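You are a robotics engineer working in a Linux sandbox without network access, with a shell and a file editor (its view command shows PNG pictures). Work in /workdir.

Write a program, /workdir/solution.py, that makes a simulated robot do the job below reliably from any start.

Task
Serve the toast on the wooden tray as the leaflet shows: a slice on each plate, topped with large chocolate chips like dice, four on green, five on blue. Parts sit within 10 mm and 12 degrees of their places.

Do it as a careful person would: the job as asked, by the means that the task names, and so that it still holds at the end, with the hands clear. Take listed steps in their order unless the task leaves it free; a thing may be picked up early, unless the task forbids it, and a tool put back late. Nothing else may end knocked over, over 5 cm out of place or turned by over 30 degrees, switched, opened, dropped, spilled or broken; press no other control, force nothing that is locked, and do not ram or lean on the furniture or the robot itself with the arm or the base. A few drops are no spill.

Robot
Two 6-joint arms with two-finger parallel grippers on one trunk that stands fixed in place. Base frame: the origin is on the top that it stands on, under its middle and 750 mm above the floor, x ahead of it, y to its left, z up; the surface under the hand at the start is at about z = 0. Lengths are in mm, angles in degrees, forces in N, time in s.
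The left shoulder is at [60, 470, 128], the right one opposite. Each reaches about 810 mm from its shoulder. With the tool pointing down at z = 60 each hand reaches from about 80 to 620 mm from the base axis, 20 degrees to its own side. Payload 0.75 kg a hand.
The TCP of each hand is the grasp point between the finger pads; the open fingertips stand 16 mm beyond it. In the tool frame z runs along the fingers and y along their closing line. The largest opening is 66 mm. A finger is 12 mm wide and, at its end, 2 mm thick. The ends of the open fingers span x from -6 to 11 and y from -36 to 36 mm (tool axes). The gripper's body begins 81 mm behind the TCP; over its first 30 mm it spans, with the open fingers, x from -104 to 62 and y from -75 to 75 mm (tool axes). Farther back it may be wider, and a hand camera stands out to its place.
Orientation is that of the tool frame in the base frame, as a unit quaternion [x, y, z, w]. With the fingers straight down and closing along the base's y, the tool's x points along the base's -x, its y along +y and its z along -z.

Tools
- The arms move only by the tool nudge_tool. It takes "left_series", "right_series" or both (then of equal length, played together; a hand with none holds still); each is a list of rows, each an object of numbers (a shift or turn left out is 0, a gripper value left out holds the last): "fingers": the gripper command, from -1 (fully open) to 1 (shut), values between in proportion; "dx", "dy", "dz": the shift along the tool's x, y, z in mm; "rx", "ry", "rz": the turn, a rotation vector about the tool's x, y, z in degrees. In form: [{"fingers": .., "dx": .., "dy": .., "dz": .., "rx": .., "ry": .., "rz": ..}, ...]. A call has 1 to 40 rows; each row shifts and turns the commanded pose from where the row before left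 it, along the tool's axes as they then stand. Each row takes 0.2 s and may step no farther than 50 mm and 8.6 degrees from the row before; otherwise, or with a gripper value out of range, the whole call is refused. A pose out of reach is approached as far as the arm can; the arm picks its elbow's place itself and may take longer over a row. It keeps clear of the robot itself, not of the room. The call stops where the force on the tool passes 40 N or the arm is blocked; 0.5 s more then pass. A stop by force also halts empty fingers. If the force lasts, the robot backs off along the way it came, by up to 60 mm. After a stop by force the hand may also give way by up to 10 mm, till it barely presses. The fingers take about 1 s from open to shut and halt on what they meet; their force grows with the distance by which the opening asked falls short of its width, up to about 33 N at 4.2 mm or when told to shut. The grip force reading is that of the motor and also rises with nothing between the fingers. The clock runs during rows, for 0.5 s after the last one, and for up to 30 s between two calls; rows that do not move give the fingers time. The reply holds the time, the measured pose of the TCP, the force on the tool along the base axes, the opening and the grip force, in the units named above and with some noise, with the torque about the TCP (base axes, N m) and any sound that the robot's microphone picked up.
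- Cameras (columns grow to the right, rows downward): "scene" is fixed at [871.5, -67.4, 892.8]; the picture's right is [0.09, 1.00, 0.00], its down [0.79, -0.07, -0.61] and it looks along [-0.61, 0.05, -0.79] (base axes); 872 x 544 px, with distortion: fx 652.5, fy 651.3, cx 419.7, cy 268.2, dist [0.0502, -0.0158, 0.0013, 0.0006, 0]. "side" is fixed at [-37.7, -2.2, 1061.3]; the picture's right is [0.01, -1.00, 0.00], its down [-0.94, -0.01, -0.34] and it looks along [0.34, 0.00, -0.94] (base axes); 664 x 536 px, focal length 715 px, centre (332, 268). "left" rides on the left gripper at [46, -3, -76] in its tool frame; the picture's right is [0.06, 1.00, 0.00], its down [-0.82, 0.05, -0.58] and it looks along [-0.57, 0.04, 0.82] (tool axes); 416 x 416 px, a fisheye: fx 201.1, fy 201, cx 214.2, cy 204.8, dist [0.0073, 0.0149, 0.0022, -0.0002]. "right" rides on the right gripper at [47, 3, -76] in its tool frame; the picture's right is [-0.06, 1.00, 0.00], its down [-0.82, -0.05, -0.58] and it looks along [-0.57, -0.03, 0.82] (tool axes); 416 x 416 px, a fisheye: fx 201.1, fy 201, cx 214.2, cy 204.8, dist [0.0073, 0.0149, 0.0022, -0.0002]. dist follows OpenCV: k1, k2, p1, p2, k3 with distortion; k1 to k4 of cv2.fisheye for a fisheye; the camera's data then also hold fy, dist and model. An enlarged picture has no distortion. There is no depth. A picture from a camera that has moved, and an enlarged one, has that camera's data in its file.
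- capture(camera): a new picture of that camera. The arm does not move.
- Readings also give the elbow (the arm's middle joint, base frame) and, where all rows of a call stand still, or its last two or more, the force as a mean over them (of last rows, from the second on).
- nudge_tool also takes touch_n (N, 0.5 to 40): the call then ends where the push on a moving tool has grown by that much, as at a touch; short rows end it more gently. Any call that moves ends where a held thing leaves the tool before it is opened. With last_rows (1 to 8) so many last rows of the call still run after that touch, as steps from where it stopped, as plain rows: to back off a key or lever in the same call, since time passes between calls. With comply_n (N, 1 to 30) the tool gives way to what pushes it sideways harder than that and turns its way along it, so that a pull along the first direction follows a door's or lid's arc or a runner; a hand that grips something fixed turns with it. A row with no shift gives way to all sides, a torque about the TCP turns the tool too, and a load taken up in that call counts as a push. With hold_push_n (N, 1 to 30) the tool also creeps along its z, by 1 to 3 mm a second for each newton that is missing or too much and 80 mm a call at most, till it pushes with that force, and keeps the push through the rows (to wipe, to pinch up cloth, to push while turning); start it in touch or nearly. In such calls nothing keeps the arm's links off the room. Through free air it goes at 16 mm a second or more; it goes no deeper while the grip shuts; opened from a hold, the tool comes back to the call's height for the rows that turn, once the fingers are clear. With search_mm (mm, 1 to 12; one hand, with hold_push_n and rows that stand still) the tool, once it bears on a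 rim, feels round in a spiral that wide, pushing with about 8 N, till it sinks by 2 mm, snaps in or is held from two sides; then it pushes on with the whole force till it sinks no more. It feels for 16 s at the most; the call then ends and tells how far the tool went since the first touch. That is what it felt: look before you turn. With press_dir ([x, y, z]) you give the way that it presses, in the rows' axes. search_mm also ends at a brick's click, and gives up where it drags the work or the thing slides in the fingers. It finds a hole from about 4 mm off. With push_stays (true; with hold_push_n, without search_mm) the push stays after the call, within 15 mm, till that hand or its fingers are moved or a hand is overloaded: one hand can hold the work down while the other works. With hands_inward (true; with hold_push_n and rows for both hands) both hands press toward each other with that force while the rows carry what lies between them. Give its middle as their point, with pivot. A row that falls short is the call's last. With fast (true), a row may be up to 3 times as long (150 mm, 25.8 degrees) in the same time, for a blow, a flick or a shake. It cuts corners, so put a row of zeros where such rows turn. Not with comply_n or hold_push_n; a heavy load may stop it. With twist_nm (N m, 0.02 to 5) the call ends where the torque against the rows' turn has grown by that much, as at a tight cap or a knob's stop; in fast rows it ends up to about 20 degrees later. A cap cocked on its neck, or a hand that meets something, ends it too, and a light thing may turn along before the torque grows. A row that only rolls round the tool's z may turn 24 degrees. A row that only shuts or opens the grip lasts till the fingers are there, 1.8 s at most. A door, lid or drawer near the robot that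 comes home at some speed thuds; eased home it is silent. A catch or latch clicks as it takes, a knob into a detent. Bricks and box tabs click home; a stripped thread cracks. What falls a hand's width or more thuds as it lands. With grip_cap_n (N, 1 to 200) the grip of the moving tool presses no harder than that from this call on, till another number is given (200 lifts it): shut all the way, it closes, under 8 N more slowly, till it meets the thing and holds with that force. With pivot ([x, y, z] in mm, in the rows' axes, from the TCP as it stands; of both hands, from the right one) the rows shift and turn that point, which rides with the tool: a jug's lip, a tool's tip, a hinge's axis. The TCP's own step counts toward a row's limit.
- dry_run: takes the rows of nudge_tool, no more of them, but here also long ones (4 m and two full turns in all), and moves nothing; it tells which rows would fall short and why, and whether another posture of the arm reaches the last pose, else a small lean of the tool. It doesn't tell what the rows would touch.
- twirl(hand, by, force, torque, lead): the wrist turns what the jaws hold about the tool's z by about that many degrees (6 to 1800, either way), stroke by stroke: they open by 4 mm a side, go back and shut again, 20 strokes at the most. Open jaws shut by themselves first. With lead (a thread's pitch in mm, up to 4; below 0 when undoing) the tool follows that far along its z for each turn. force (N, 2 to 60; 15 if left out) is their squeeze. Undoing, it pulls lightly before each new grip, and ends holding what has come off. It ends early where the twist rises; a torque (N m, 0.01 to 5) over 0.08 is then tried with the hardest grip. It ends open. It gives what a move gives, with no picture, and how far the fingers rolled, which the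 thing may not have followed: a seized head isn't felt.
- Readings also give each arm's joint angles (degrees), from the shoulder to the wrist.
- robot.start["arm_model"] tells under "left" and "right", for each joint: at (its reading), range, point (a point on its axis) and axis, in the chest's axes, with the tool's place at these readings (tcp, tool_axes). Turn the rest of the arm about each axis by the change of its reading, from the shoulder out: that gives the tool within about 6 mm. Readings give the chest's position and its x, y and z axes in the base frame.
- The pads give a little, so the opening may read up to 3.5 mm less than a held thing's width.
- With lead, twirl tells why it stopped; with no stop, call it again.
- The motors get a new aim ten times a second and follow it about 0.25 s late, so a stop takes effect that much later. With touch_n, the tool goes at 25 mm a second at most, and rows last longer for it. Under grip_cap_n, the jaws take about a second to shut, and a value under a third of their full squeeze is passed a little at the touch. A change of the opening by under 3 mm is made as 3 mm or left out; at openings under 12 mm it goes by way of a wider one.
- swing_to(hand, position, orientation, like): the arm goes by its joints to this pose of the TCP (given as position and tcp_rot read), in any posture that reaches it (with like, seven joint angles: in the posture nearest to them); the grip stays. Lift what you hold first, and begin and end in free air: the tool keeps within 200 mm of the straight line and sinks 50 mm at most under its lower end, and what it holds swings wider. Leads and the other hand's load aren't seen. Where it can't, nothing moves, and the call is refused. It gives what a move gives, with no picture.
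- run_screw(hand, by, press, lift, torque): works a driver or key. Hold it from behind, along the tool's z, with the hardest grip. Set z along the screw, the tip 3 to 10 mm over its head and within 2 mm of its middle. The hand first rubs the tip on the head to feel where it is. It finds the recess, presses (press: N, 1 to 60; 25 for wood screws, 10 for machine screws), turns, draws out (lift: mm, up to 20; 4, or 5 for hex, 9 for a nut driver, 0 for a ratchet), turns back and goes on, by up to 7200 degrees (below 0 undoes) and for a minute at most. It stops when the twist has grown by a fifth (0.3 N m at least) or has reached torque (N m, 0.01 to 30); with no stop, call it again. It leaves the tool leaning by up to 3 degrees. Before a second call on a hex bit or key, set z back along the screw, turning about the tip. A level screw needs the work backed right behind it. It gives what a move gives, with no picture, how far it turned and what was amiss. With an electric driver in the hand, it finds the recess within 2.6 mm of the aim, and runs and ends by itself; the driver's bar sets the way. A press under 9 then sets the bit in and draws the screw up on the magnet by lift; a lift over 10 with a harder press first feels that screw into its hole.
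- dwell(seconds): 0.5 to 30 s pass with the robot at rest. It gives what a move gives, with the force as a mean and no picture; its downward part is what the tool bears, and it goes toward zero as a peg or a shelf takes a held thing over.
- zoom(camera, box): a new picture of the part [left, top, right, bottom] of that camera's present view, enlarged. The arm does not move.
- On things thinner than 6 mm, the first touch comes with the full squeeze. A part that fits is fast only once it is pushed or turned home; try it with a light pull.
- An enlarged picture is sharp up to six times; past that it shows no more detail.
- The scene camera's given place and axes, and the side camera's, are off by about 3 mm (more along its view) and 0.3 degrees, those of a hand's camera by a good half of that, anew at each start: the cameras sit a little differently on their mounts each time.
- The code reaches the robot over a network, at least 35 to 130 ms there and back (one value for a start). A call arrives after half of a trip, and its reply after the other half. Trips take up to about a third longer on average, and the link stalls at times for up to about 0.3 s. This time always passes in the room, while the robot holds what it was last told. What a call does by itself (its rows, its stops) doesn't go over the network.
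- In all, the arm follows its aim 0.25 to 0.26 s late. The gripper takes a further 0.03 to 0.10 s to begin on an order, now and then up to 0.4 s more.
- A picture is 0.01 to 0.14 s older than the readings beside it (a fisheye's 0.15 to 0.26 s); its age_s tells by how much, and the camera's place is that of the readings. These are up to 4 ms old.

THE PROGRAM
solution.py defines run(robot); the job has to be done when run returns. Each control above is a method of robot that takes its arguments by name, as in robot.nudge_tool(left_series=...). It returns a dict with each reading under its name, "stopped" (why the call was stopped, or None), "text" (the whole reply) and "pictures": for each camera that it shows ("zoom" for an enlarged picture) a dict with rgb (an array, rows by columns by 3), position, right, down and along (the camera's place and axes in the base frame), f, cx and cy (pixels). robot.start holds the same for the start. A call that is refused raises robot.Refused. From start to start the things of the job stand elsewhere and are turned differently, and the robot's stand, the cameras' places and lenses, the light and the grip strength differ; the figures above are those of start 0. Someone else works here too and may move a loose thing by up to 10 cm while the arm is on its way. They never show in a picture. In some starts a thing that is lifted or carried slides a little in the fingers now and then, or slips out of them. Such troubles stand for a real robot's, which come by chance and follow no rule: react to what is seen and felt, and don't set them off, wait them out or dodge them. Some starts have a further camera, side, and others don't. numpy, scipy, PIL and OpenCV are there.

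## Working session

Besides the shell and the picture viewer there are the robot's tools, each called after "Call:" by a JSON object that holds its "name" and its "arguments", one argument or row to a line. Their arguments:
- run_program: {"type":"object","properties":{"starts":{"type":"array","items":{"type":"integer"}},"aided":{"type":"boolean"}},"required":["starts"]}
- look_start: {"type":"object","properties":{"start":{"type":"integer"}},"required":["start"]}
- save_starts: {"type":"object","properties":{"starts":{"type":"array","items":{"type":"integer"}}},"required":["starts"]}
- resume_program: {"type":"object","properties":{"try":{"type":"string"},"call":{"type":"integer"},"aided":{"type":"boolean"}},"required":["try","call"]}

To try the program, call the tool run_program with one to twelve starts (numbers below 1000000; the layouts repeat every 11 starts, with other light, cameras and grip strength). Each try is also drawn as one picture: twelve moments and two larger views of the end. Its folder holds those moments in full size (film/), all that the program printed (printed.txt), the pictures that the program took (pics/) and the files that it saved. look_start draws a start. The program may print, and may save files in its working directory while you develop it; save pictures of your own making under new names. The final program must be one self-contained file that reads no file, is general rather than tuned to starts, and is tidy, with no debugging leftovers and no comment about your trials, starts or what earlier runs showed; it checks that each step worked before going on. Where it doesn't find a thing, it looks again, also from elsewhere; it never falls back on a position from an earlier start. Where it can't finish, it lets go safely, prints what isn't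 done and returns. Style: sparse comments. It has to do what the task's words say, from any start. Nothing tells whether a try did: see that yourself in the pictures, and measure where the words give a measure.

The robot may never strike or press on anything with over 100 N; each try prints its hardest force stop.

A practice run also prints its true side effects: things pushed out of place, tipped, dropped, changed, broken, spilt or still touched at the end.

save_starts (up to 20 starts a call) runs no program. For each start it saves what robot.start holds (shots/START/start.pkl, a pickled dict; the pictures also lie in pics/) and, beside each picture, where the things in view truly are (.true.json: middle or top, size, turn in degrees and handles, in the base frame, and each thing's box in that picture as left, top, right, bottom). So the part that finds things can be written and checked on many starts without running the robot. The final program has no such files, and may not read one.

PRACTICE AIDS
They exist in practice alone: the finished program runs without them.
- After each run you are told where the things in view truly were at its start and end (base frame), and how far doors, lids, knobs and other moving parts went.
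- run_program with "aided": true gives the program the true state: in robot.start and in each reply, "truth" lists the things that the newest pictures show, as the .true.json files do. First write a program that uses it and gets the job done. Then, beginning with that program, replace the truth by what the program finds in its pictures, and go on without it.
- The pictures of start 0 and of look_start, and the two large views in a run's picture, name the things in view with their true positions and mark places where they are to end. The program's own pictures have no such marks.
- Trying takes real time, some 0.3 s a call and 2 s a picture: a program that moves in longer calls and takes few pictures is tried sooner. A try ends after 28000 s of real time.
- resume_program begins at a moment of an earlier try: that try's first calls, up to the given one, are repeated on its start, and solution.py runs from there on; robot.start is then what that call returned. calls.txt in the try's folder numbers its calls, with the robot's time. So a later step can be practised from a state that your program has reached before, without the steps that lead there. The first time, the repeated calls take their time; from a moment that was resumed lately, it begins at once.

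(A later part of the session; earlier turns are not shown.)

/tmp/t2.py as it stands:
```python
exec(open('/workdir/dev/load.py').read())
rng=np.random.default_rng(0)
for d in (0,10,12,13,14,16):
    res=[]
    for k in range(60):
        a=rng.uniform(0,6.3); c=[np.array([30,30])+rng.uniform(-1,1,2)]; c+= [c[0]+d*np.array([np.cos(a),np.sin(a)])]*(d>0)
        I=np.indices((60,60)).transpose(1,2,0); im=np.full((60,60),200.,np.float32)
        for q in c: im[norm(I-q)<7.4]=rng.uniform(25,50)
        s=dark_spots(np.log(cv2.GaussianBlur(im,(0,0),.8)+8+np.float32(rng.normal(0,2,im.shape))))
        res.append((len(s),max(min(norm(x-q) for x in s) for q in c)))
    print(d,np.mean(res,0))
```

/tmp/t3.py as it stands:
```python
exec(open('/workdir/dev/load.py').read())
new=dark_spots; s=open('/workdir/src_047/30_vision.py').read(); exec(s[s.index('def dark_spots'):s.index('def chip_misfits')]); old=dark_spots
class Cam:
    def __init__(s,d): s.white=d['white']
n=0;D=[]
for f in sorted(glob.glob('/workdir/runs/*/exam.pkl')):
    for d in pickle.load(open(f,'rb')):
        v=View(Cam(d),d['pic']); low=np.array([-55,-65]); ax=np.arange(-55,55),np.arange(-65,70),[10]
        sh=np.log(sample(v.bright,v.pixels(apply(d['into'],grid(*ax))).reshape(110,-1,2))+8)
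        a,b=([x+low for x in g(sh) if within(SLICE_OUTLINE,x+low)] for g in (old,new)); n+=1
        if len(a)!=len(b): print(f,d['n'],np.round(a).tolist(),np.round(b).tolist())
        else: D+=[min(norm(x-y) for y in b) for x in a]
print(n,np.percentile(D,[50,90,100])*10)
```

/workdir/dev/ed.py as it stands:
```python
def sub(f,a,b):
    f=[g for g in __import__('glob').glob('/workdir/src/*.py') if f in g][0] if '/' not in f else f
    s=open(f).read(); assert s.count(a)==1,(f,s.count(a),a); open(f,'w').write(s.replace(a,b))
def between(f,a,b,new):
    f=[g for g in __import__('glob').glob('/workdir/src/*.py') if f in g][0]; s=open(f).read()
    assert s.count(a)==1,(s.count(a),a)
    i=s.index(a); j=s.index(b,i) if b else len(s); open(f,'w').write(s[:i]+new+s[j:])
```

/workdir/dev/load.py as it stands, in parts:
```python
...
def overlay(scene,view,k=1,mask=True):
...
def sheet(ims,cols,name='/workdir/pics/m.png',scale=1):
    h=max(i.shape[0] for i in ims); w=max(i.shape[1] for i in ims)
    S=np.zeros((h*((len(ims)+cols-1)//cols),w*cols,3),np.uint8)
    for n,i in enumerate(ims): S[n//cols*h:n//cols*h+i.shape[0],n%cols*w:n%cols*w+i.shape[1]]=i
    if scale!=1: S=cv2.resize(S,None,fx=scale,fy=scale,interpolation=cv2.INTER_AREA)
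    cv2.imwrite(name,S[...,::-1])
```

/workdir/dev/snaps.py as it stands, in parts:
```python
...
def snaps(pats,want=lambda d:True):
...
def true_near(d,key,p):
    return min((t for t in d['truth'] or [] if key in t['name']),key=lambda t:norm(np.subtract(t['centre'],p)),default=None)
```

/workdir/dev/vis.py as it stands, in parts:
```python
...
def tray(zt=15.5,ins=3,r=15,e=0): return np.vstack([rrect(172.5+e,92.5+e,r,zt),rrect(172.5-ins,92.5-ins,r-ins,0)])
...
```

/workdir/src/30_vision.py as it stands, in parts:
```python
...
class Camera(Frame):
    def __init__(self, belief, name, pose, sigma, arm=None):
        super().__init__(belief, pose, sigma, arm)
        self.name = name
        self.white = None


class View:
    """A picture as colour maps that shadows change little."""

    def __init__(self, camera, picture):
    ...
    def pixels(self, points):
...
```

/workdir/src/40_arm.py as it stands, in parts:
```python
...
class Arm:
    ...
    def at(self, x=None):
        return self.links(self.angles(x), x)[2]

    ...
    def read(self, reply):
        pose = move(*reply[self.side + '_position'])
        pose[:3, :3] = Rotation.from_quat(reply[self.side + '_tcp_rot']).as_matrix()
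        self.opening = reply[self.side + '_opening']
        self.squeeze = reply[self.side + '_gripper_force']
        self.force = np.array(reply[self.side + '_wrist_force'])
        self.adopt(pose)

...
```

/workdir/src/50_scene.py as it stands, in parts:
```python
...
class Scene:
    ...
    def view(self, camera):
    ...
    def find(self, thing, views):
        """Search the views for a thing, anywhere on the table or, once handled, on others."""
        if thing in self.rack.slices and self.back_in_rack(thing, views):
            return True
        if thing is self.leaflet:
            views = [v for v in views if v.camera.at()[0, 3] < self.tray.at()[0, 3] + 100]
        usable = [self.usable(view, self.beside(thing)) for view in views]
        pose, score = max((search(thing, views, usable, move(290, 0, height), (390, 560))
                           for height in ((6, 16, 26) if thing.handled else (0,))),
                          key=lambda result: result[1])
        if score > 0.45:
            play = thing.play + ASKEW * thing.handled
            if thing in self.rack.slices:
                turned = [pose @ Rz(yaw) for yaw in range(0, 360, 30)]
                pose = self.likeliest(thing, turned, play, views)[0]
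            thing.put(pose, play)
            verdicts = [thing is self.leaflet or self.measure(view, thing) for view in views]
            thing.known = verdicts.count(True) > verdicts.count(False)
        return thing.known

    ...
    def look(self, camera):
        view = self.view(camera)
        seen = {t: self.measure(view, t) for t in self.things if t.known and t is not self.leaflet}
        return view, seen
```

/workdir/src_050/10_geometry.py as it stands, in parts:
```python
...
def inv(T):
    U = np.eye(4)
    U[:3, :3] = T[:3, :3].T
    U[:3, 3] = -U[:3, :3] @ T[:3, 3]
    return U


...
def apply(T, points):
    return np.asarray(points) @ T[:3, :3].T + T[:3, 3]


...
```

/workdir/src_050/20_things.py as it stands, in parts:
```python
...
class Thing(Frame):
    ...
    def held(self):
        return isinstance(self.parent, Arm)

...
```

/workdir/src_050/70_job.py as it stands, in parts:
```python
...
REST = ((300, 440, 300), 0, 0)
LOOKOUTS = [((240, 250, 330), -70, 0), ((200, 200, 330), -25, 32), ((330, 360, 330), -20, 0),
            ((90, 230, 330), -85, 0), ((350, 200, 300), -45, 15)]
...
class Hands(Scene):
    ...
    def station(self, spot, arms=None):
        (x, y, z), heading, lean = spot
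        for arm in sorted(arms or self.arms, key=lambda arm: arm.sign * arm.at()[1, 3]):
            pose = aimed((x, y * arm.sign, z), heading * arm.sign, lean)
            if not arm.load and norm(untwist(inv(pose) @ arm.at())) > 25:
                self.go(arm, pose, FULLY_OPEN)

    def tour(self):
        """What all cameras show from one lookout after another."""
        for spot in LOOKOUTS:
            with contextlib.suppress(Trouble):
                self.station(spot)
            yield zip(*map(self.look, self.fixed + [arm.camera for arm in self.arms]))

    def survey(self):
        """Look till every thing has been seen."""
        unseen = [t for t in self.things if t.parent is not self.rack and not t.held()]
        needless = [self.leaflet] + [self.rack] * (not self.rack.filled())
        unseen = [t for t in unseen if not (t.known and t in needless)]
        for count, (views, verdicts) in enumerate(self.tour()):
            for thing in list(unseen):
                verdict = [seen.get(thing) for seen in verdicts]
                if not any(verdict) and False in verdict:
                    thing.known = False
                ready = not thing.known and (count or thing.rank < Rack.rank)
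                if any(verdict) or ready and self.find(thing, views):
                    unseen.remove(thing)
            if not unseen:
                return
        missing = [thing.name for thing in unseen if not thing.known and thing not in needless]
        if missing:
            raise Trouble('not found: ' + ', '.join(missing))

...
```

```bash
cd /workdir && sed -n 400,700p src/70_job.py; cat dev/hooks.py dev/talk.py dev/snap.py dev/snaps.py
```

```text
        def plans():
            for arm in self.arms:
                room = Room(self, arm, PUSH_OPENING, (GROUND, self.plates[name], toast))
                for side, lean, roll in itertools.product(
                        range(0, 360, 90), (-20, 0, 12, 25, 40), (0, 180)):
                    touch, outward = edge_touch(side, lean, roll)
                    start, end = stroke(touch, outward)
                    ways = apply(touch, tips) - apply(inv(toast.at()) @ end, tips)
                    ease = room.ease(start, end, up(start, 50)) * (1 - abs(lean - 10) / 60)
                    yield Plan(max(0, *ways @ outward) * ease ** 0.3, arm,
                               Option(ease, up(start, 50), None, (touch, outward)))

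        arm, (touch, outward) = self.approach(toast, lambda: best(plans()), PUSH_OPENING)
        self.see(arm.camera, toast)
        start, end = stroke(touch, outward)
        arm.arrive(up(start, 12), 1.5)
        arm.slide(up(start, 2), 6)
        arm.slide(end, 3)
        arm.slide(up(move(*4 * toast.at()[:3, :3] @ outward) @ arm.at(), 4), 6)
        pushed = untwist(inv(toast.at()) @ self.slice_place(name) @ later)
        toast.put(toast.at() @ twist(0.7 * pushed), toast.play, self.tray)
        self.inspect(arm, toast)

    def set_slice(self, name):
        toast = self.served.get(name)
        on_plate = toast and not toast.held() and norm((toast.at() - self.slice_place(name))[:3, 3]) < 65
        if on_plate and (abs(self.slice_turn(name)) < 45 or not self.plan_slice(name, toast).merit):
            self.push_slice(name)
        else:
            if not toast or not toast.held():
                self.pick_slice(name, [toast] if toast else self.rack.filled())
            self.lay_slice(name)

    def check_slices(self):
        for toast in self.served.values():
            self.examine(self.chip_arm(), toast)

    # Chips

    def chip_arm(self):
        """The arm by the dish, with the other one out of its way."""
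        arm = min(self.arms, key=lambda arm: norm((arm.base - self.dish.at())[:3, 3]))
        self.station(REST, [self.other(arm)])
        return arm

    def chip_places(self, name, spot):
        """In the slice's frame: the place on the slice, and the same as measured from the tray."""
        planned = apply(inv(self.served[name].at()) @ self.plate_place(name), (*spot, SLICE_ON_PLATE))
        return np.array([(*spot, Slice.floor), (*planned[:2], Slice.floor)])

    def chip_place(self, name, spot):
        return self.chip_places(name, spot).mean(0)

    def chip_miss(self, name, spot):
        if self.slice_miss(name) == math.inf:
            return math.inf
        misses = [norm(chip - self.chip_places(name, spot)).max() for chip in self.served[name].chips]
        return min(misses, default=math.inf) / TOLERANCE

    def spare_chip(self, name, spot):
        """A chip that holds no other place: one astray on a slice, or else the least tried."""
        spares = [(math.inf, None, None)]
        for surface in [*self.served.values(), self.dish, *self.plates.values(), self.tray, self.table]:
            taken = [self.chip_place(n, s) for n, toast in self.served.items() if toast is surface
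                     for s in CHIP_PLACES[n] if (n, s) != (name, spot)]
            for chip in surface.chips:
                if all(norm(chip - place) > TOLERANCE for place in taken):
                    tries = sum(norm(chip - other) < 10 for other in surface.tried)
                    spares.append((0 if taken else tries, surface, chip))
        return min(spares, key=lambda spare: spare[0])

    def chip_options(self, arm, surface, point, grip, headings=range(0, 360, 15)):
        """The fingertips may brush what is served, though they had better not."""
        served = (self.tray, *self.plates.values(), *self.served.values())
        strict, room = (Room(self, arm, CHIP_OPENING, (GROUND, surface, *more)) for more in ((), served))
        others = [chip for chip in surface.chips if norm(chip - point) > 8]
        options = []
        for heading in headings:
            tool = move(*apply(surface.at(), point)) @ Rz(heading) @ grip
            if ease := room.ease(up(tool, 5), up(tool, 45)):
                tips = apply(inv(surface.at()) @ tool, np.vstack(finger_pair(CHIP_OPENING, [5])))
                rise = max(surface.ground(tip[:2])[2] for tip in tips) - point[2]
                gap = min(8 - rise, strict.clearance(arm.joints(up(tool, 3))) - SAFE_GAP,
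                          *(norm(tips - other).min() - 8 for other in others))
                options.append(Option(ease * math.exp(gap / 2.5 - 3.2), up(tool, 45), up(tool, 45),
                                      Rz(heading) @ grip))
        return options

    def plan_chip(self, source, target):
        plans = []
        for arm, lean in itertools.product(self.arms, (0, 12, 24, 36)):
            grip = chip_grip(lean)
            picks, places = (self.chip_options(arm, *spot, grip) for spot in (source, target))
            plan = self.transfer(arm, self.chip, picks, places)
            plans.append(plan._replace(merit=plan.merit * (1 - lean / 50) ** 2))
        return best(plans)

    def count_chips(self):
        """See where the chips are: one that has slipped out may lie on a slice."""
        for surface in (*self.served.values(), self.dish):
            self.inspect(self.chip_arm(), surface)

    def hunt_chips(self):
        """Look for chips step by step, first closely and then all over the table."""
        yield
        for surface in (self.dish, *self.served.values(), *self.plates.values()):
            yield self.inspect(self.chip_arm(), surface)
        for views, _ in self.tour():
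            for surface in (self.tray, self.table):
                yield self.sight_strays(views, surface)

    def pick_chip(self, name, spot):
        for _ in self.hunt_chips():
            tries, surface, chip = self.spare_chip(name, spot)
            if tries < 2:
                break
        if not surface:
            raise Trouble('no spare chip is to be seen')
        surface.tried.append(chip)
        self.chip_arm()
        target = self.served[name], self.chip_place(name, spot)
        self.grip_chip(surface, chip, self.plan_chip((surface, chip), target))

    def grip_chip(self, surface, chip, plan):
        if not plan.merit:
            raise Trouble('the chip cannot be reached')
        arm, grip = plan.arm, plan.pick.terms
        self.station(REST, [self.other(arm)])
        self.go(arm, plan.pick.before, CHIP_OPENING)
        self.sight_chips(self.see(arm.camera, surface), surface)
        surface.chips.sort(key=lambda other: norm(other - chip))
        surface.toppled = []
        if not surface.chips or norm(surface.chips[0] - chip) > 12:
            raise Trouble('the chip is not where it was')
        foot = move(*apply(surface.at(), surface.chips.pop(0)))
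        arm.arrive(up(foot @ grip, 14), 1.2)
        arm.slide(up(foot @ grip, 5))
        if arm.force[2] > 5:
            raise Trouble('the fingers have come down on something')
        arm.fingers(21)
        arm.lower(foot @ grip)
        self.pinch(arm, self.chip, (8, 19), force=6)
        self.chip.put(foot, np.zeros(6), arm)
        arm.grip = plan.place.terms
        self.lift(arm, 45)

    def lay_chip(self, toast, point):
        arm = self.chip.parent
        grip = self.carry(arm, self.chip_options(arm, toast, point, arm.grip))
        self.see(arm.camera, toast)
        tool = move(*apply(toast.at(), point)) @ grip
        arm.arrive(up(tool, 9), 1.2)
        arm.slide(up(tool, 2), 6)
        arm.fingers(CHIP_OPENING)
        arm.load = None
        self.chip.put(tool, np.zeros(6))
        self.inspect(arm, toast)

    def set_chip(self, name, spot):
        if not self.chip.held():
            self.pick_chip(name, spot)
        self.lay_chip(self.served[name], self.chip_place(name, spot))

    def plan_righting(self, toast, chip, heading):
        """Grip it leaning one way and let it go leaning the other, so that it falls on its foot."""
        plans = []
        for arm, roll in itertools.product(self.arms, (0, 180)):
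            picks, places = [], []
            for lean in range(0, 50, 8):
                for options, way, headings in ((picks, -1, [heading]), (places, 1, range(0, 360, 15))):
                    grip = move(2 * way + 1) @ waist_grip(way * lean, roll)
                    options += [option._replace(ease=option.ease ** 0.5 * math.exp(lean / 15))
                                for option in self.chip_options(arm, toast, chip, grip, headings)]
            plans.append(self.transfer(arm, self.chip, picks, places))
        return best(plans)

    def right_chip(self, toast, chip, heading):
        if not self.chip.held():
            self.station(REST)
            self.grip_chip(toast, chip, self.plan_righting(toast, chip, heading))
        self.lay_chip(toast, chip)

    # The whole

    def end_merit(self, end):
        """How well the arms can serve with the tray taken this way round; its ends are alike."""
        self.end = end
        standing = {name: plate.rest for name, plate in self.plates.items()}
        merits = []
        for name, plate in self.plates.items():
            merits.append(self.plan_plate(name).merit)
            plate.rest = self.plate_place(name) @ inv(plate.at()) @ plate.rest
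        merits += [best(self.plan_slice(name, t) for t in self.rack.slices).merit for name in standing]
        for name, plate in self.plates.items():
            plate.rest = standing[name]
        as_pictured = self.plate_place('green')[0, 1] > 0.7
        return min(merits) * (3 if as_pictured else 1)

    def goals(self):
        """What is to be done, in the leaflet's order."""
        for name in PLATE_PLACES:
            yield Goal(f'{name} plate on the tray', self.plate_miss(name), 0.35,
                       functools.partial(self.set_plate, name))
        for name in PLATE_PLACES:
            yield Goal(f'slice on the {name} plate', self.slice_miss(name), 0.55,
                       functools.partial(self.set_slice, name))
        for name, spots in CHIP_PLACES.items():
            for number, spot in enumerate(spots, 1):
                yield Goal(f'chip {number} on {name}', self.chip_miss(name, spot), 0.6,
                           functools.partial(self.set_chip, name, spot))
        for name, toast in self.served.items():
            for chip, heading in toast.toppled:
                yield Goal(f'chips upright on {name}', math.inf, 0,
                           functools.partial(self.right_chip, toast, chip, heading))

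    def next_goal(self):
        """A part is held to well under the tolerance at first, and less strictly with each attempt."""
        for goal in self.goals():
            limit = 0.68 if goal.text in self.accepted else goal.limit
            if goal.miss > min(0.88, limit + 0.1 * max(1, self.attempts[goal.text])):
                self.accepted.discard(goal.text)
                return goal
            self.accepted.add(goal.text)
        return None

    def prepare(self):
        for arm in self.arms:
            self.sight_fingers(self.view(arm.camera))
        self.survey()
        blue, green = sorted(self.plates.values(), key=lambda plate: np.median(plate.hues))
        self.plates = {'green': green, 'blue': blue}
        for name, plate in self.plates.items():
            plate.name = name + ' plate'
        self.station(REST)
        self.end = max((0, 180), key=self.end_merit)

    def attempt(self, text, step):
        try:
            step()
            return True
        except (Trouble, self.robot.Refused) as trouble:
            print(f'{text}: {trouble}; looking again')
        for arm in self.arms:
            with contextlib.suppress(Trouble):
                self.withdraw(arm)
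        self.survey()
        return False

    def insist(self, text, step):
        if not any(self.attempt(text, step) for _ in range(3)):
            raise Trouble(f'no success with: {text}')

    def work(self):
        goal = self.next_goal()
        while goal:
            self.attempts[goal.text] += 1
            if self.attempts[goal.text] > ATTEMPTS:
                raise Trouble(f'no success with: {goal.text}')
            smooth = self.attempt(goal.text, goal.step)
            if not any(arm.load for arm in self.arms):
                if self.chip.handled and not smooth:
                    self.insist('count of the chips', self.count_chips)
                goal = self.next_goal()

    def serve(self):
        self.prepare()
        while self.next_goal():
            self.work()
            self.insist('last check', self.check_slices)


def run(robot):
    job = Job(robot)
    try:
        job.serve()
    except (Trouble, robot.Refused) as trouble:
        print(f'Stopped: {trouble}')
    for arm in job.arms:
        with contextlib.suppress(Trouble, robot.Refused):
            job.let_go(arm)
            job.station(REST, [arm])
    undone = [goal.text for goal in job.goals() if goal.miss > 1]
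    print('Not done: ' + ', '.join(undone) if undone else 'The toast is served.')


# ---- development hooks
import faulthandler, pickle, traceback
np.set_printoptions(precision=1, suppress=True, linewidth=220)
_plain_run = run
class _Recorder:
    def __init__(s, robot):
        s.robot, s.start, s.Refused, s.log, s.truth, s.t, s.n = robot, robot.start, robot.Refused, [], robot.start.get('truth'), 0, 0
    def __getattr__(s, name):
        def call(**kw):
            if len(s.log) > 2500: raise RuntimeError('too many calls')
            try: r = getattr(s.robot, name)(**kw)
            except s.robot.Refused as e:
                print('REFUSED', name, e); s.log.append((name, kw, e.args)); raise
            d = {k: v for k, v in r.items() if k != 'pictures'}
            d['pictures'] = {c: {k: v for k, v in p.items() if k != 'rgb'} for c, p in (r.get('pictures') or {}).items()}
            s.log.append((name, kw, d)); s.t = r.get('time_s', s.t)
            if d['pictures']: s.truth = r.get('truth'); s.n += 1
            else: s.last = r
            if r.get('stopped'): print('STOPPED', len(s.log), r['stopped'])
            for line in r['text'].split('\n'):
                if 'sound' in line.lower() or 'heard' in line.lower(): print('SOUND', len(s.log), line)
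            return r
        return call
def true_of(robot, key, near):
    c = [t for t in (robot.truth or []) if key in t['name']]
    return min(c, key=lambda t: norm(np.array(t['centre']) - near)) if c else None
def tell(scene, thing, note=''):
    T = thing.at(); c = apply(T, (thing.hulls[0].min(0) + thing.hulls[0].max(0)) / 2); t = true_of(scene.robot, {'rack': 'stand'}.get(thing.name, thing.name), c)
    s = f'[{len(scene.robot.log)} p{scene.robot.n} {scene.robot.t:.0f}s] {note} {thing.name} {c} yaw {bearing(T[:, 0]):.0f} tilt {tilt(T):.0f}'
    if t: s += f" | true {t['centre']} yaw {t['yaw']} tilt {t['tilt']} z {t['foot_top_z']}"
    print(s)
def run(robot):
    faulthandler.dump_traceback_later(2400, exit=True)
    rec = _Recorder(robot)
    try: _plain_run(rec)
    except Exception as e: print('CRASH', repr(e), [f'{f.name}:{f.lineno}' for f in traceback.extract_tb(e.__traceback__)[-5:]])
    finally:
        faulthandler.cancel_dump_traceback_later()
        print('calls', len(rec.log), 'pics', rec.n, 'time', rec.t)
        if 'JOB' not in globals():
            with open('log.pkl', 'wb') as f: pickle.dump(dict(start=robot.start, log=rec.log), f)


SPY = 0
_diag = open('diag.txt' if 'JOB' not in globals() else '/tmp/diag.txt', 'w')
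def note(*a, **k): print(*a, **k, file=_diag, flush=True)


def _wrap(cls, name, before=None, after=None):
    f = getattr(cls, name)
    def g(s, *a, **k):
        if before: before(s, *a, **k)
        r = f(s, *a, **k)
        if after: after(s, r, *a, **k)
        return r
    setattr(cls, name, g)
def _at(s): return f'[{len(s.robot.log)} p{s.robot.n}]'
def _true(s, key, name, spot=(0, 0)):
    place = s.plate_place(name); tr = true_of(s.robot, 'tray', np.zeros(3)); t = true_of(s.robot, key, apply(place, (*spot, 15)))
    if not tr or not t: return ''
    yaw = tr['yaw'] + 180 * (abs(wrap(tr['yaw'] - bearing(place[:, 0]))) > 90)
    p = apply(inv(move(*tr['centre'][:2]) @ Rz(yaw) @ move(PLATE_PLACES[name] + spot[0], spot[1])), t['centre'])
    return f"T {p[:2]} z{t['foot_top_z'][0]:.0f}-{t['foot_top_z'][1]:.0f} y{wrap(t['yaw'] - yaw):.0f} t{t['tilt']}"
def _looked(s, r, cam):
    bad = [t.name for t, v in r[1].items() if v is False and not t.held()]
    if bad: note(_at(s), cam.name, 'misses', bad)
_wrap(Scene, 'look', after=_looked)
_wrap(Scene, 'refit', after=lambda s, r, v, t, fit, *a: r is not fit and note(_at(s), 'refit', t.name, f'{fit.support:.2f}->{r.support:.2f}'))
_wrap(Hands, 'pinch', after=lambda s, r, arm, t, *a, **k: note(f'{arm.side[0]} op {arm.opening}/{arm.squeeze}', end=' '))
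_wrap(Hands, 'carry', after=lambda s, r, arm, p: note(f'-> {arm.opening}/{arm.squeeze} h{wrap(bearing(arm.at()[:, 2]) - bearing(s.plate_place("blue")[:, 0])):.0f} l{180 - tilt(arm.at()):.0f}', end=' '))
_wrap(Job, 'set_plate', after=lambda s, r, n: note(_at(s), n, (inv(s.plate_place(n)) @ s.plates[n].at())[:3, 3], _true(s, n, n)))
def _seen(s, r, cam, *needed):
    if cam.parent and not cam.parent.load and 14 < cam.parent.opening < 17.5 and not needed:
        n = min(s.plates, key=lambda n: norm(s.plates[n].at()[:3, 3] - apply(cam.parent.at(), (0, 0, 80))))
        note('open', -s.plate_offset(n), _true(s, n, n), end=' ')
_wrap(Hands, 'see', after=_seen)
_wrap(Job, 'set_slice', after=lambda s, r, n: note(_at(s), 'slice', untwist(inv(up(s.plate_place(n), SLICE_ON_PLATE)) @ s.served[n].at()), _true(s, 'slice', n, (0, 2.7))))
def _chip(s, r, n, spot):
    c = min(s.served[n].chips, key=lambda c: norm(c - s.chip_place(n, spot)), default=np.zeros(3))
    note(_at(s), 'chip', f'm{s.chip_miss(n, spot):.2f}', apply(inv(s.plate_place(n)) @ s.served[n].at(), c)[:2] - spot, _true(s, 'chip', n, spot))
_wrap(Job, 'set_chip', after=_chip)

import pickle
_exam = []
def _inspected(s, view, arm, surface, *a):
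    if a and 'JOB' not in globals():
        t = true_of(s.robot, 'slice', surface.at()[:3, 3]); into = inv(arm.camera.at()) @ surface.at()
        off = (apply(surface.at(), (0, 2.7, 0)) - t['centre']) * [1, 1, 0] if t else 0
        _exam.append(dict(pic=view.lens, into=into, white=arm.camera.white, n=len(_exam) // 4, S=surface.at(), chips=[(c, true_of(s.robot, 'chip', apply(surface.at(), c) - off)) for c in s.chips_in(view, surface)[0]]))
        with open('exam.pkl', 'wb') as f: pickle.dump(_exam, f)
_wrap(Hands, 'inspect', after=_inspected)
_wrap(Hands, 'examine', after=lambda s, r, arm, t: note(_at(s), 'examine', [(c[:2].round(), round(h)) for c, h in t.toppled], 'true', [(c[:2].round(), u['tilt']) for c, u in _exam[-1]['chips'] if u and u['tilt'] > 10]))
_wrap(Job, 'right_chip', after=lambda s, r, t, c, h: note(_at(s), 'righted', (true_of(s.robot, 'chip', apply(t.at(), c)) or {}).get('tilt'), min(t.chips, key=lambda o: norm(o - c)) - c))

_lay = Job.lay_slice
def _lay_slice(s, name):
    arm = s.served[name].parent; order = arm.order; out = []
    def spy(rows, **k):
        r = order(rows, **k)
        if arm.at()[2, 3] < 150 and norm((arm.at() - s.slice_place(name))[:2, 3]) < 90:
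            s.robot.capture(camera='scene'); P = s.slice_place(name)[:3, 3]; H = Rz(-bearing(arm.at()[:, 2]))
            H = Rz(-bearing(s.slice_place(name)[:, 0]) - 90 * round((bearing(arm.at()[:, 2]) - bearing(s.slice_place(name)[:, 0])) / 90))
            t, p = true_of(s.robot, 'slice', P), true_of(s.robot, name, P)
            if t and p: out.append(f"   {arm.opening:.0f} tip {apply(H, apply(arm.at(), TIP) - P).round()} c {apply(H, t['centre'] - P).round()} t{min(t['tilt'], 180 - t['tilt'])} foot {t['foot_top_z'][0]} pl {apply(H, p['centre'] - P)[:2].round()}")
        return r
    arm.order = spy
    try: _lay(s, name)
    finally: del arm.order; note('\n' + '\n'.join(out))
if SPY: Job.lay_slice = _lay_slice

_wrap(Job, 'attempt', after=lambda s, r, text, step: r or note(_at(s), 'TROUBLE', text))
_jobs = []
_wrap(Job, 'prepare', before=lambda s: _jobs.append(s))
_run0 = run
def run(robot):
    _run0(robot)
    s = _jobs[0]; th = {}
    for c in s.fixed + [a.camera for a in s.arms]:
        robot.capture(camera=c.name)
        for t in robot.truth or []: th[t['name'], tuple(t['centre'])] = t
    th = list(th.values()); get = lambda k, p: min((t for t in th if k in t['name']), key=lambda t: norm(np.subtract(t['centre'], p)))
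    if not th: return
    tr = get('tray', 0); yaw = tr['yaw'] + 180 * (abs(wrap(tr['yaw'] - bearing(s.plate_place('blue')[:, 0]))) > 90); out = []
    for n, u in PLATE_PLACES.items():
        P = move(*tr['centre'][:2]) @ Rz(yaw) @ move(u); p = get(n, 0); t = get('slice', apply(P, (0, 0, 23)))
        ty = t['yaw'] + 180 * (t['tilt'] > 90); S = move(*t['centre'][:2]) @ Rz(ty) @ move(y=-2.7)
        cs = [(get('chip', apply(S, (*q, 35))), q) for q in CHIP_PLACES[n]]
        d = lambda t, T, q=(0, 0): norm(apply(inv(T), t['centre'])[:2] - q)
        out.append(f"plate {d(p, P):.1f} slice {d(t, P, (0, 2.7)):.1f}/{d(p, S):.1f} y{wrap(ty - yaw):.0f} z{t['centre'][2]:.0f} chips {max(d(c, P, q) for c, q in cs):.1f}/{max(d(c, S, q) for c, q in cs):.1f} t{max(c['tilt'] for c, q in cs)}")
    print('END', ' | '.join(out))

import pickle
_snaps = []; _view0 = Scene.view
def _frames(s): return s.things + [s.chip, s.table]
def _snap_view(s, camera):
    v = _view0(s, camera); F = _frames(s) + s.arms + [None]
    _snaps.append(dict(n=s.robot.n, call=len(s.robot.log), cam=camera.name, white=camera.white, x=s.belief.x.copy(), P=np.float32(s.belief.P), end=s.end,
        lens={k: u for k, u in v.lens.items() if k != 'rgb'}, truth=s.robot.truth, stack=[f.name for f in traceback.extract_stack() if f.name[0] != '_' and len(f.name) > 1][-9:],
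        things=[(t.name, t.rest, F.index(t.parent), t.known, t.handled, list(t.chips)) for t in _frames(s)], served={n: F.index(t) for n, t in s.served.items()},
        arms=[(a.q, a.opening, F.index(a.load)) for a in s.arms]))
    return v
Scene.view = _snap_view
_run_snap = run
def run(robot):
    try: _run_snap(robot)
    finally:
        with open(globals().get('SNAP', 'snap.pkl'), 'wb') as f: pickle.dump(_snaps, f)
"""for job, view, d in snaps('048', want): every picture with the belief as it stood before it was used"""
exec(open('/workdir/dev/load.py').read())
class _R:
    Refused=Exception
    def capture(s,camera): return dict(pictures={camera:s.pic})
def snaps(pats,want=lambda d:True):
    for f in sorted(sum((glob.glob(f'/workdir/runs/{p}*/snap.pkl') for p in pats.split(',')),[])):
        D=f[:-9]; r=_R(); r.start=pickle.load(open(D+'/log.pkl','rb'))['start']; j=Job(r)
        files=sorted((f for f in glob.glob(f'{D}/pics/*.png') if '/000_' not in f),key=lambda f:int(f.split('/')[-1].split('_')[0]))
        F=j.things+[j.chip,j.table]+j.arms+[None]
        for d in pickle.load(open(f,'rb')):
            d['run']=D.split('/')[-1]
            if not want(d): continue
            j.belief.x,j.belief.P,j.end=d['x'].copy(),np.float64(d['P']),d['end']
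            for t,(name,rest,p,known,handled,chips) in zip(F,d['things']): t.name,t.rest,t.parent,t.known,t.handled,t.chips=name,rest,F[p],known,handled,list(chips)
            j.plates={n:[t for t in j.things if t.name==n+' plate'][0] for n in PLATE_PLACES}; j.served={n:F[i] for n,i in d['served'].items()}
            for a,(q,o,l) in zip(j.arms,d['arms']): a.q,a.weight,a.opening,a.load=q,torques(q),o,F[l]
            cam=[c for c in j.fixed+[a.camera for a in j.arms] if c.name==d['cam']][0]; cam.white=d['white']
            r.pic=dict(d['lens'],rgb=cv2.imread(files[d['n']-1])[...,::-1])
            yield j,j.view(cam),d
def true_near(d,key,p):
    return min((t for t in d['truth'] or [] if key in t['name']),key=lambda t:norm(np.subtract(t['centre'],p)),default=None)
```

```bash
cd /workdir && cat dev/load.py dev/replay.py dev/t2.py dev/inhand.py; ls runs | awk -F_ '{print $1}' | sort | uniq -c | tail -32 | tr '\n' ' '; cp -r src src_056
```

```text
import glob,pickle,json,sys,time
for _f in sorted(glob.glob('/workdir/'+__import__('os').environ.get('SRC','src')+'/*.py')): exec(compile(open(_f).read(),_f,'exec'))
np.set_printoptions(precision=1, suppress=True, linewidth=220)
time.sleep=lambda s:None
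def truth(s):
    th={}
    for f in glob.glob(f'/workdir/shots/{s}/pics/*.true.json'):
        for t in json.load(open(f))['things']: th[(t['name'],tuple(t['centre']))]=t
    return list(th.values())
class Shot:
    Refused=Exception
    def __init__(s,n): s.start=pickle.load(open(f'/workdir/shots/{n}/start.pkl','rb'))
    def capture(s,camera): return s.start
def overlay(scene,view,k=1,mask=True):
    im=np.ascontiguousarray(view.lens['rgb']).copy()
    im=cv2.resize(im,None,fx=k,fy=k,interpolation=cv2.INTER_CUBIC)
    into=inv(view.camera.at())
    for t in scene.things:
        if t.known:
            for h in t.shapes():
                b=apply(into@t.at(),h)
                if unit(b)[:,2].max()>.1:
                    for u in view.pixels(silhouette(b,4)[0]):
                        u=np.int32(np.round((u+.5)*k-.5))
                        if 0<=u[0]<im.shape[1] and 0<=u[1]<im.shape[0]: cv2.circle(im,tuple(map(int,u)),1 if k>1 else 0,(255,0,255),-1)
    if mask:
        m=cv2.resize(scene.robot_mask(view,0),None,fx=k,fy=k,interpolation=cv2.INTER_NEAREST)
        im[(m>0)&(cv2.erode(m,np.ones((3,3)))==0)]=(0,255,0)
    return im
def sheet(ims,cols,name='/workdir/pics/m.png',scale=1):
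    h=max(i.shape[0] for i in ims); w=max(i.shape[1] for i in ims)
    S=np.zeros((h*((len(ims)+cols-1)//cols),w*cols,3),np.uint8)
    for n,i in enumerate(ims): S[n//cols*h:n//cols*h+i.shape[0],n%cols*w:n%cols*w+i.shape[1]]=i
    if scale!=1: S=cv2.resize(S,None,fx=scale,fy=scale,interpolation=cv2.INTER_AREA)
    cv2.imwrite(name,S[...,::-1])
"""python3 dev/replay.py RUN [x-file] : re-run the program on a run's recorded replies"""
exec(open('/workdir/dev/load.py').read())
class Replay:
    replay=True
    class Refused(Exception): pass
    def __init__(s,d):
        L=pickle.load(open(f'{d}/log.pkl','rb')); s.start=L['start']; s.log=L['log']; s.i=0
        s.files=sorted((f for f in glob.glob(f'{d}/pics/*.png') if '/000_' not in f),key=lambda f:int(f.split('/')[-1].split('_')[0])); k=0
        for name,kw,r in s.log:
            if isinstance(r,dict) and r['pictures']: r['file']=s.files[k] if k<len(s.files) else None; k+=1; r['pic']=k
    def __getattr__(s,name):
        def call(**kw):
            pic=name in('capture','zoom')
            if pic:
                while s.i<len(s.log) and s.log[s.i][0] not in('capture','zoom'):
                    if isinstance(s.log[s.i][2],dict):
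                        for a in JOB[0].arms: a.read(s.log[s.i][2])
                    s.i+=1
            if s.i>=len(s.log): raise SystemExit('log ends')
            n,k,r=s.log[s.i]
            if not pic and n in('capture','zoom'): return dict(s.lastmove,stopped=None)
            s.i+=1
            if isinstance(r,tuple): raise s.Refused(*r)
            if pic:
                if k['camera']!=kw['camera']: raise SystemExit(f'diverged at {s.i}')
                r=dict(r,pictures={c:dict(p,rgb=cv2.imread(r['file'])[...,::-1]) for c,p in r['pictures'].items()})
            else: s.lastmove=r
            return r
        return call
JOB=[]; IMS={}
_i=Scene.__init__
def _init(s,r): JOB.append(s); _i(s,r)
Scene.__init__=_init
_v=Scene.view; _last=[]
def flush(s):
    for n,v in _last:
        if not WANT or n in WANT: im=overlay(s,v); cv2.putText(im,str(n),(4,16),0,.55,(255,255,0),2); IMS[n]=im
    _last.clear()
def _view(s,c):
    v=_v(s,c); _last.append((s.robot.n,v)); return v
Scene.view=_view
_s=Arm.send
def _send(a,*p,**k): flush(JOB[0]); return _s(a,*p,**k)
Arm.send=_send
def parse(a): return [n for p in a.split(',') for n in (range(int(p.split('-')[0]),int(p.split('-')[-1])+1))]
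if __name__=='__main__':
    WANT=parse(sys.argv[2])
    for f in sys.argv[3:]+['/workdir/dev/hooks.py']: exec(compile(open(f).read(),f,'exec'))
    try: run(Replay('/workdir/runs/'+sys.argv[1]))
    except SystemExit as e: print(e)
    flush(JOB[0]); ims=[cv2.resize(i,(416,260),interpolation=cv2.INTER_AREA) if i.shape[1]>416 and any(j.shape[1]==416 for j in IMS.values()) and len(IMS)>4 else i for i in IMS.values()]
    if ims: sheet(ims,4 if max(i.shape[1] for i in ims)==416 else 2)
"""python3 dev/t2.py a-b : finder test on saved starts; prints anomalies"""
import os; os.environ['OMP_NUM_THREADS']=os.environ['OPENBLAS_NUM_THREADS']='1'
exec(open('/workdir/dev/load.py').read()); cv2.setNumThreads(0)
import multiprocessing as mp
LAY={}
for s in list(range(20))+list(range(100,200)):
    for t in truth(s): LAY.setdefault(s%11,{})[t['name']]=t
_se=search; SC=[]
def search(thing,views,usable,near,reach,*a):
    r=_se(thing,views,usable,near,reach,*a)
    if np.size(reach)>1: SC.append(r)
    return r
def one(s):
    sc=Scene(Shot(s)); cams=[c for c in sc.fixed if c.name!=os.environ.get('SKIP')]+[a.camera for a in sc.arms]; views=[sc.view(c) for c in cams]
    [sc.sight_fingers(v) for v in views if v.camera.parent]
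    tr=truth(s); out=[]; scores={}
    for th,key in ((sc.tray,'tray'),(sc.dish,'dish'),(sc.plates['green'],'plate'),(sc.plates['blue'],'plate'),(sc.leaflet,'leaflet'),(sc.rack,'stand')):
        ok=sc.find(th,views); T=th.at() if ok else SC[-1][0]; score=SC[-1][1]
        c=[t for t in tr if key in t['name']]
        if not c: continue
        t=min(c,key=lambda t:norm(T[:2,3]-t['centre'][:2])); d=apply(T,(97*(key=='leaflet'),0,0))[:2]-t['centre'][:2]
        dy=0 if th.symmetric else (bearing(T[:,0])-t['yaw']+45)%90-45
        scores[key]=min(score,scores.get(key,9))
        if key=='plate' and ok: scores[t['name']]=np.median(th.hues)
        if not ok or norm(d)>(35 if key=='leaflet' else 10) or abs(dy)>6 or score<.55: out.append(f"{t['name']}:{int(ok)} s{score:.2f} {d.round()} {dy:.0f}")
    return s,out,scores
if __name__=='__main__':
    S=[n for p in sys.argv[1].split(',') for n in range(int(p.split('-')[0]),int(p.split('-')[-1])+1)]
    with mp.Pool(2) as p: R=p.map(one,S)
    for s,out,_ in R:
        if out: print(s,' | '.join(out))
    for k in ('tray','dish','plate','leaflet','stand','green plate','blue plate'): print(k,100*np.percentile([r[2][k] for r in R if k in r[2]],[0,5,25,50,95,100]))
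exec(open('/workdir/dev/snaps.py').read())
ims=[]; line=''
for j,v,d in snaps(sys.argv[1],lambda d:'lay_slice' in d['stack'] and 'inspect' not in d['stack']):
    t=[t for t in j.served.values() if t.held()][0]; tr=true_near(d,'slice',t.at()[:3,3])
    if v.camera.parent: print(line); line=f"{d['run'][9:]} p{d['n']} e0 {(apply(t.at(),(0,2.4,0))-tr['centre']).round()}"
    _fo=fit_outline; F=[]
    def fit_outline(*a): F.append(_fo(*a)); return F[-1]
    r=j.measure(v,t); fit_outline=_fo
    face=abs(unit(apply(inv(t.at()),v.camera.at()[:3,3]))[2])
    line+=f" | {d['cam'][:2]} {face:.1f} {F[0].support:.2f}/{F[0].count}"
    if d['cam']=='side' and tr: line+=f" e {(apply(t.at(),(0,2.4,0))-tr['centre']).round()} y{wrap(2*(bearing(t.at()[:,0])-tr['yaw']))/2:.0f}"
print(line)
      3 021       2 022       2 023       1 024       1 025       7 026       6 027       4 028      12 029       2 030       1 031       8 032       1 033       1 034       4 035       4 036       3 037       3 038       3 039       2 040       2 041       1 042       2 043       4 044       3 045       6 046       4 047       6 048       8 049      11 050      10 056       2 spots 
```

```bash
cd /workdir && sed -i "s/    except More: out.append('MORE')/    except (More,Trouble): out.append('MORE')/" dev/t3.py && time python3 dev/t3.py 046,047,048,049,050,056
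```

```text
36 runs
050_start63 2 2 2 ['stand [ 6. 13.]']
056_start107 2 5 5 ['MORE', 'blue unknown']
056_start132 2 4 4 []
056_start143 2 4 4 []
tray [2.5 4.2 6.1]
dish [3.1 5.1 7.2]
green [2.  3.5 5.3]
blue [3.4 5.3 6.2]
leaflet [2.9 4.2 7.4]
stand [ 2.5  4.  14.7]
real	0m59.676s
user	1m43.690s
sys	0m0.634s
```

```bash
cd /workdir && cat > /tmp/e.py <<'EOF'
exec(open('/workdir/dev/ed.py').read())
sub('70_','''        for spot in LOOKOUTS:
            with contextlib.suppress(Trouble):
                self.station(spot)
            yield zip(*map(self.look, self.fixed + [arm.camera for arm in self.arms]))
''','''        for count, spot in enumerate(LOOKOUTS):
            with contextlib.suppress(Trouble):
                self.station(spot)
            # Till the leaflet is found, there is no telling what it hides from behind.
            fixed = [c for c in self.fixed if self.leaflet.known or count > 2 or not c.opposite()]
            yield zip(*map(self.look, fixed + [arm.camera for arm in self.arms]))
''')
sub('30_','''        self.white = None

''','''        self.white = None

    def opposite(self):
        return not self.parent and self.at()[0, 2] < 0

''')
sub('50_','''            views = [v for v in views if v.camera.at()[0, 3] < self.tray.at()[0, 3] + 100]
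''','''            views = [view for view in views if not view.camera.opposite()]
''')
sub('70_','''                if any(verdict) or ready and self.find(thing, views):
''','''                groups = [views] + [[view] for view in views] * (count > 1 and not thing.handled)
                if any(verdict) or ready and any(self.find(thing, group) for group in groups):
''')
sub('70_','''        self.station(REST)
        self.end = max(''','''        self.station(REST)
        for camera in self.fixed:
            self.look(camera)
        self.end = max(''')
EOF
python3 /tmp/e.py && time python3 dev/t3.py 046,047,048,049,050,056
```

```text
36 runs
056_start107 2 3 5 []
tray [2.7 4.2 6.7]
dish [3.5 5.4 7.2]
green [2. 4. 5.]
blue [4.  5.2 6.5]
leaflet [3.9 7.  8.5]
stand [2.6 4.  5. ]
real	0m59.833s
user	1m46.996s
sys	0m0.556s
```

```bash
cd /workdir && cat > /tmp/h1.py <<'EOF'
exec(open('/workdir/dev/snaps.py').read())
ims=[]
for j,v,d in snaps('056_start187',lambda d:'lay_slice' in d['stack'] and 'inspect' not in d['stack']):
    t=[t for t in j.served.values() if t.held()][0]; tr=true_near(d,'slice',t.at()[:3,3])
    print(d['n'],d['cam'],tr, t.at()[:3,3])
    im=overlay(j,v)
    c=v.pixels(apply(inv(v.camera.at()),t.at()[:3,3][None]))[0].astype(int)
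    if not v.camera.parent:
        im=cv2.resize(im[max(0,c[1]-104):c[1]+104,max(0,c[0]-104):c[0]+104],(416,416))
    ims.append(im)
sheet(ims,len(ims)//2 or 1)
EOF
python3 /tmp/h1.py; cat runs/056_start187/diag.txt | head -20
```

```text
34 left {'name': 'toast slice', 'centre': [365.0, 66.0, 66.0], 'size': [86.0, 110.0, 12.0], 'yaw': -47.0, 'tilt': 133, 'foot_top_z': [11.0, 120.0]} [348.3  54.6  92.6]
35 scene {'name': 'toast slice', 'centre': [365.0, 66.0, 66.0], 'size': [86.0, 110.0, 12.0], 'yaw': -47.0, 'tilt': 133, 'foot_top_z': [11.0, 120.0]} [347.3  54.3  89.7]
36 side {'name': 'toast slice', 'centre': [365.0, 66.0, 66.0], 'size': [86.0, 110.0, 12.0], 'yaw': -47.0, 'tilt': 133, 'foot_top_z': [11.0, 120.0]} [347.4  54.3  89.7]
68 left {'name': 'toast slice', 'centre': [181.0, -14.0, 88.0], 'size': [86.0, 110.0, 12.0], 'yaw': -160.0, 'tilt': 37, 'foot_top_z': [57.0, 119.0]} [182.  -12.3  87.4]
69 scene {'name': 'toast slice', 'centre': [181.0, -14.0, 88.0], 'size': [86.0, 110.0, 12.0], 'yaw': -160.0, 'tilt': 37, 'foot_top_z': [57.0, 119.0]} [184.  -11.6  88.8]
70 side {'name': 'toast slice', 'centre': [181.0, -14.0, 88.0], 'size': [86.0, 110.0, 12.0], 'yaw': -160.0, 'tilt': 37, 'foot_top_z': [57.0, 119.0]} [183.1 -11.4  88.6]
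l op 5.5/33.4 -> 2.9/32.8 h170 l45 open [ 6.3 -0.7] T [-2.4  4.6] z5-25 y-140 t0 open [-0.1  2. ] T [2.5 0.5] z4-26 y-139 t1 [67 p19] green [ 0.3 -1.2  0.3] T [2.5 0.5] z5-24 y-139 t0
r op 5.8/33.5 -> 3.2/33.2 h-50 l45 open [ 2.2 -0.6] T [-2.6  1.8] z5-24 y-138 t0 [102 p27] blue [-2.1  1.5  0.4] T [-2.6  1.8] z5-24 y-138 t0
l op 11.6/1.4 [131 p33] TROUBLE slice on the green plate
-> 11.3/1.4 h-163 l46 [153 p40] TROUBLE slice on the green plate
[175 p44] TROUBLE slice on the green plate
r op 3.8/33.0 [198 p47] refit slice 0.09->1.02
open [1.7 3.7] T [-3.1 -2.7] z5-24 y-133 t0 open [0.7 0.4] T [-1.1 -0.3] z5-24 y-132 t0 [210 p49] green [-0.8 -0.3  0.2] T [-1.6 -0.4] z5-24 y-133 t0
[222 p51] refit slice 0.35->0.97
[222 p51] slice [ -1.2  11.   -1.6  -1.1  -1.2 -33.2] T [-1.6 10.8] z13-32 y146 t177
l op 4.6/33.2 open [ 2.1 -1.3] T [-1.9  1.8] z5-24 y-114 t0 [245 p55] green [-1.8  2.2  0.5] T [-1.9  1.8] z5-24 y-114 t0
[257 p57] slice [ 8.6  0.9 -2.   3.4 -0.8 -5.8] T [ 8.9 -0.7] z13-32 y174 t177
[268 p59] slice [ 8.   0.  -2.1  0.7 -0.5 -4.8] T [ 7.6 -1.3] z13-32 y175 t177
l op 4.1/32.8 open [-1.4  4.3] T [-2.6 -4.7] z5-24 y-87 t0 open [2.6 4.1] T [-6.4 -3.3] z5-24 y-85 t0 open [-0.6  1.9] T [-2.6 -1.5] z5-24 y-84 t0 [323 p65] green [-1.9 -2.1  0.5] T [-3.3 -1.9] z5-24 y-84 t0
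l op 11.6/2.3 -> 11.6/1.6 h0 l53 [353 p71] slice [ 5.1  3.3 -0.6  0.9 -1.  -6. ] T [4.4 2. ] z16-31 y-6 t2
[364 p73] slice [ 0.3  2.1  1.5  0.3 -0.7 -4.4] T [-0.1  1.6] z16-30 y-4 t1
r op 14.8/7.4 -> 14.5/6.2 h-140 l12 [389 p77] chip m0.21 [0.3 2.1] T [-0.7  1.8] z26-37 y53 t1
r op 15.1/8.7 -> 15.1/8.7 h-68 l1 [413 p80] chip m0.54 [1.2 2. ] T [0.3 1.2] z26-38 y83 t1
r op 16.2/7.6 -> 16.2/7.2 h-124 l24 [438 p83] chip m0.45 [-0.2  1.3] T [-2.  -0.5] z27-38 y7 t1
r op 16.2/4.6 -> 16.2/4.1 h-124 l12 [464 p86] chip m0.43 [-1.4 -0.5] T [-2.2 -1.7] z27-38 y144 t1
r op 14.8/5.8 -> 14.8/4.7 h-91 l1 [490 p89] chip m0.32 [-0.9  3.1] T [-1.7  2.8] z29-41 y-169 t1
```

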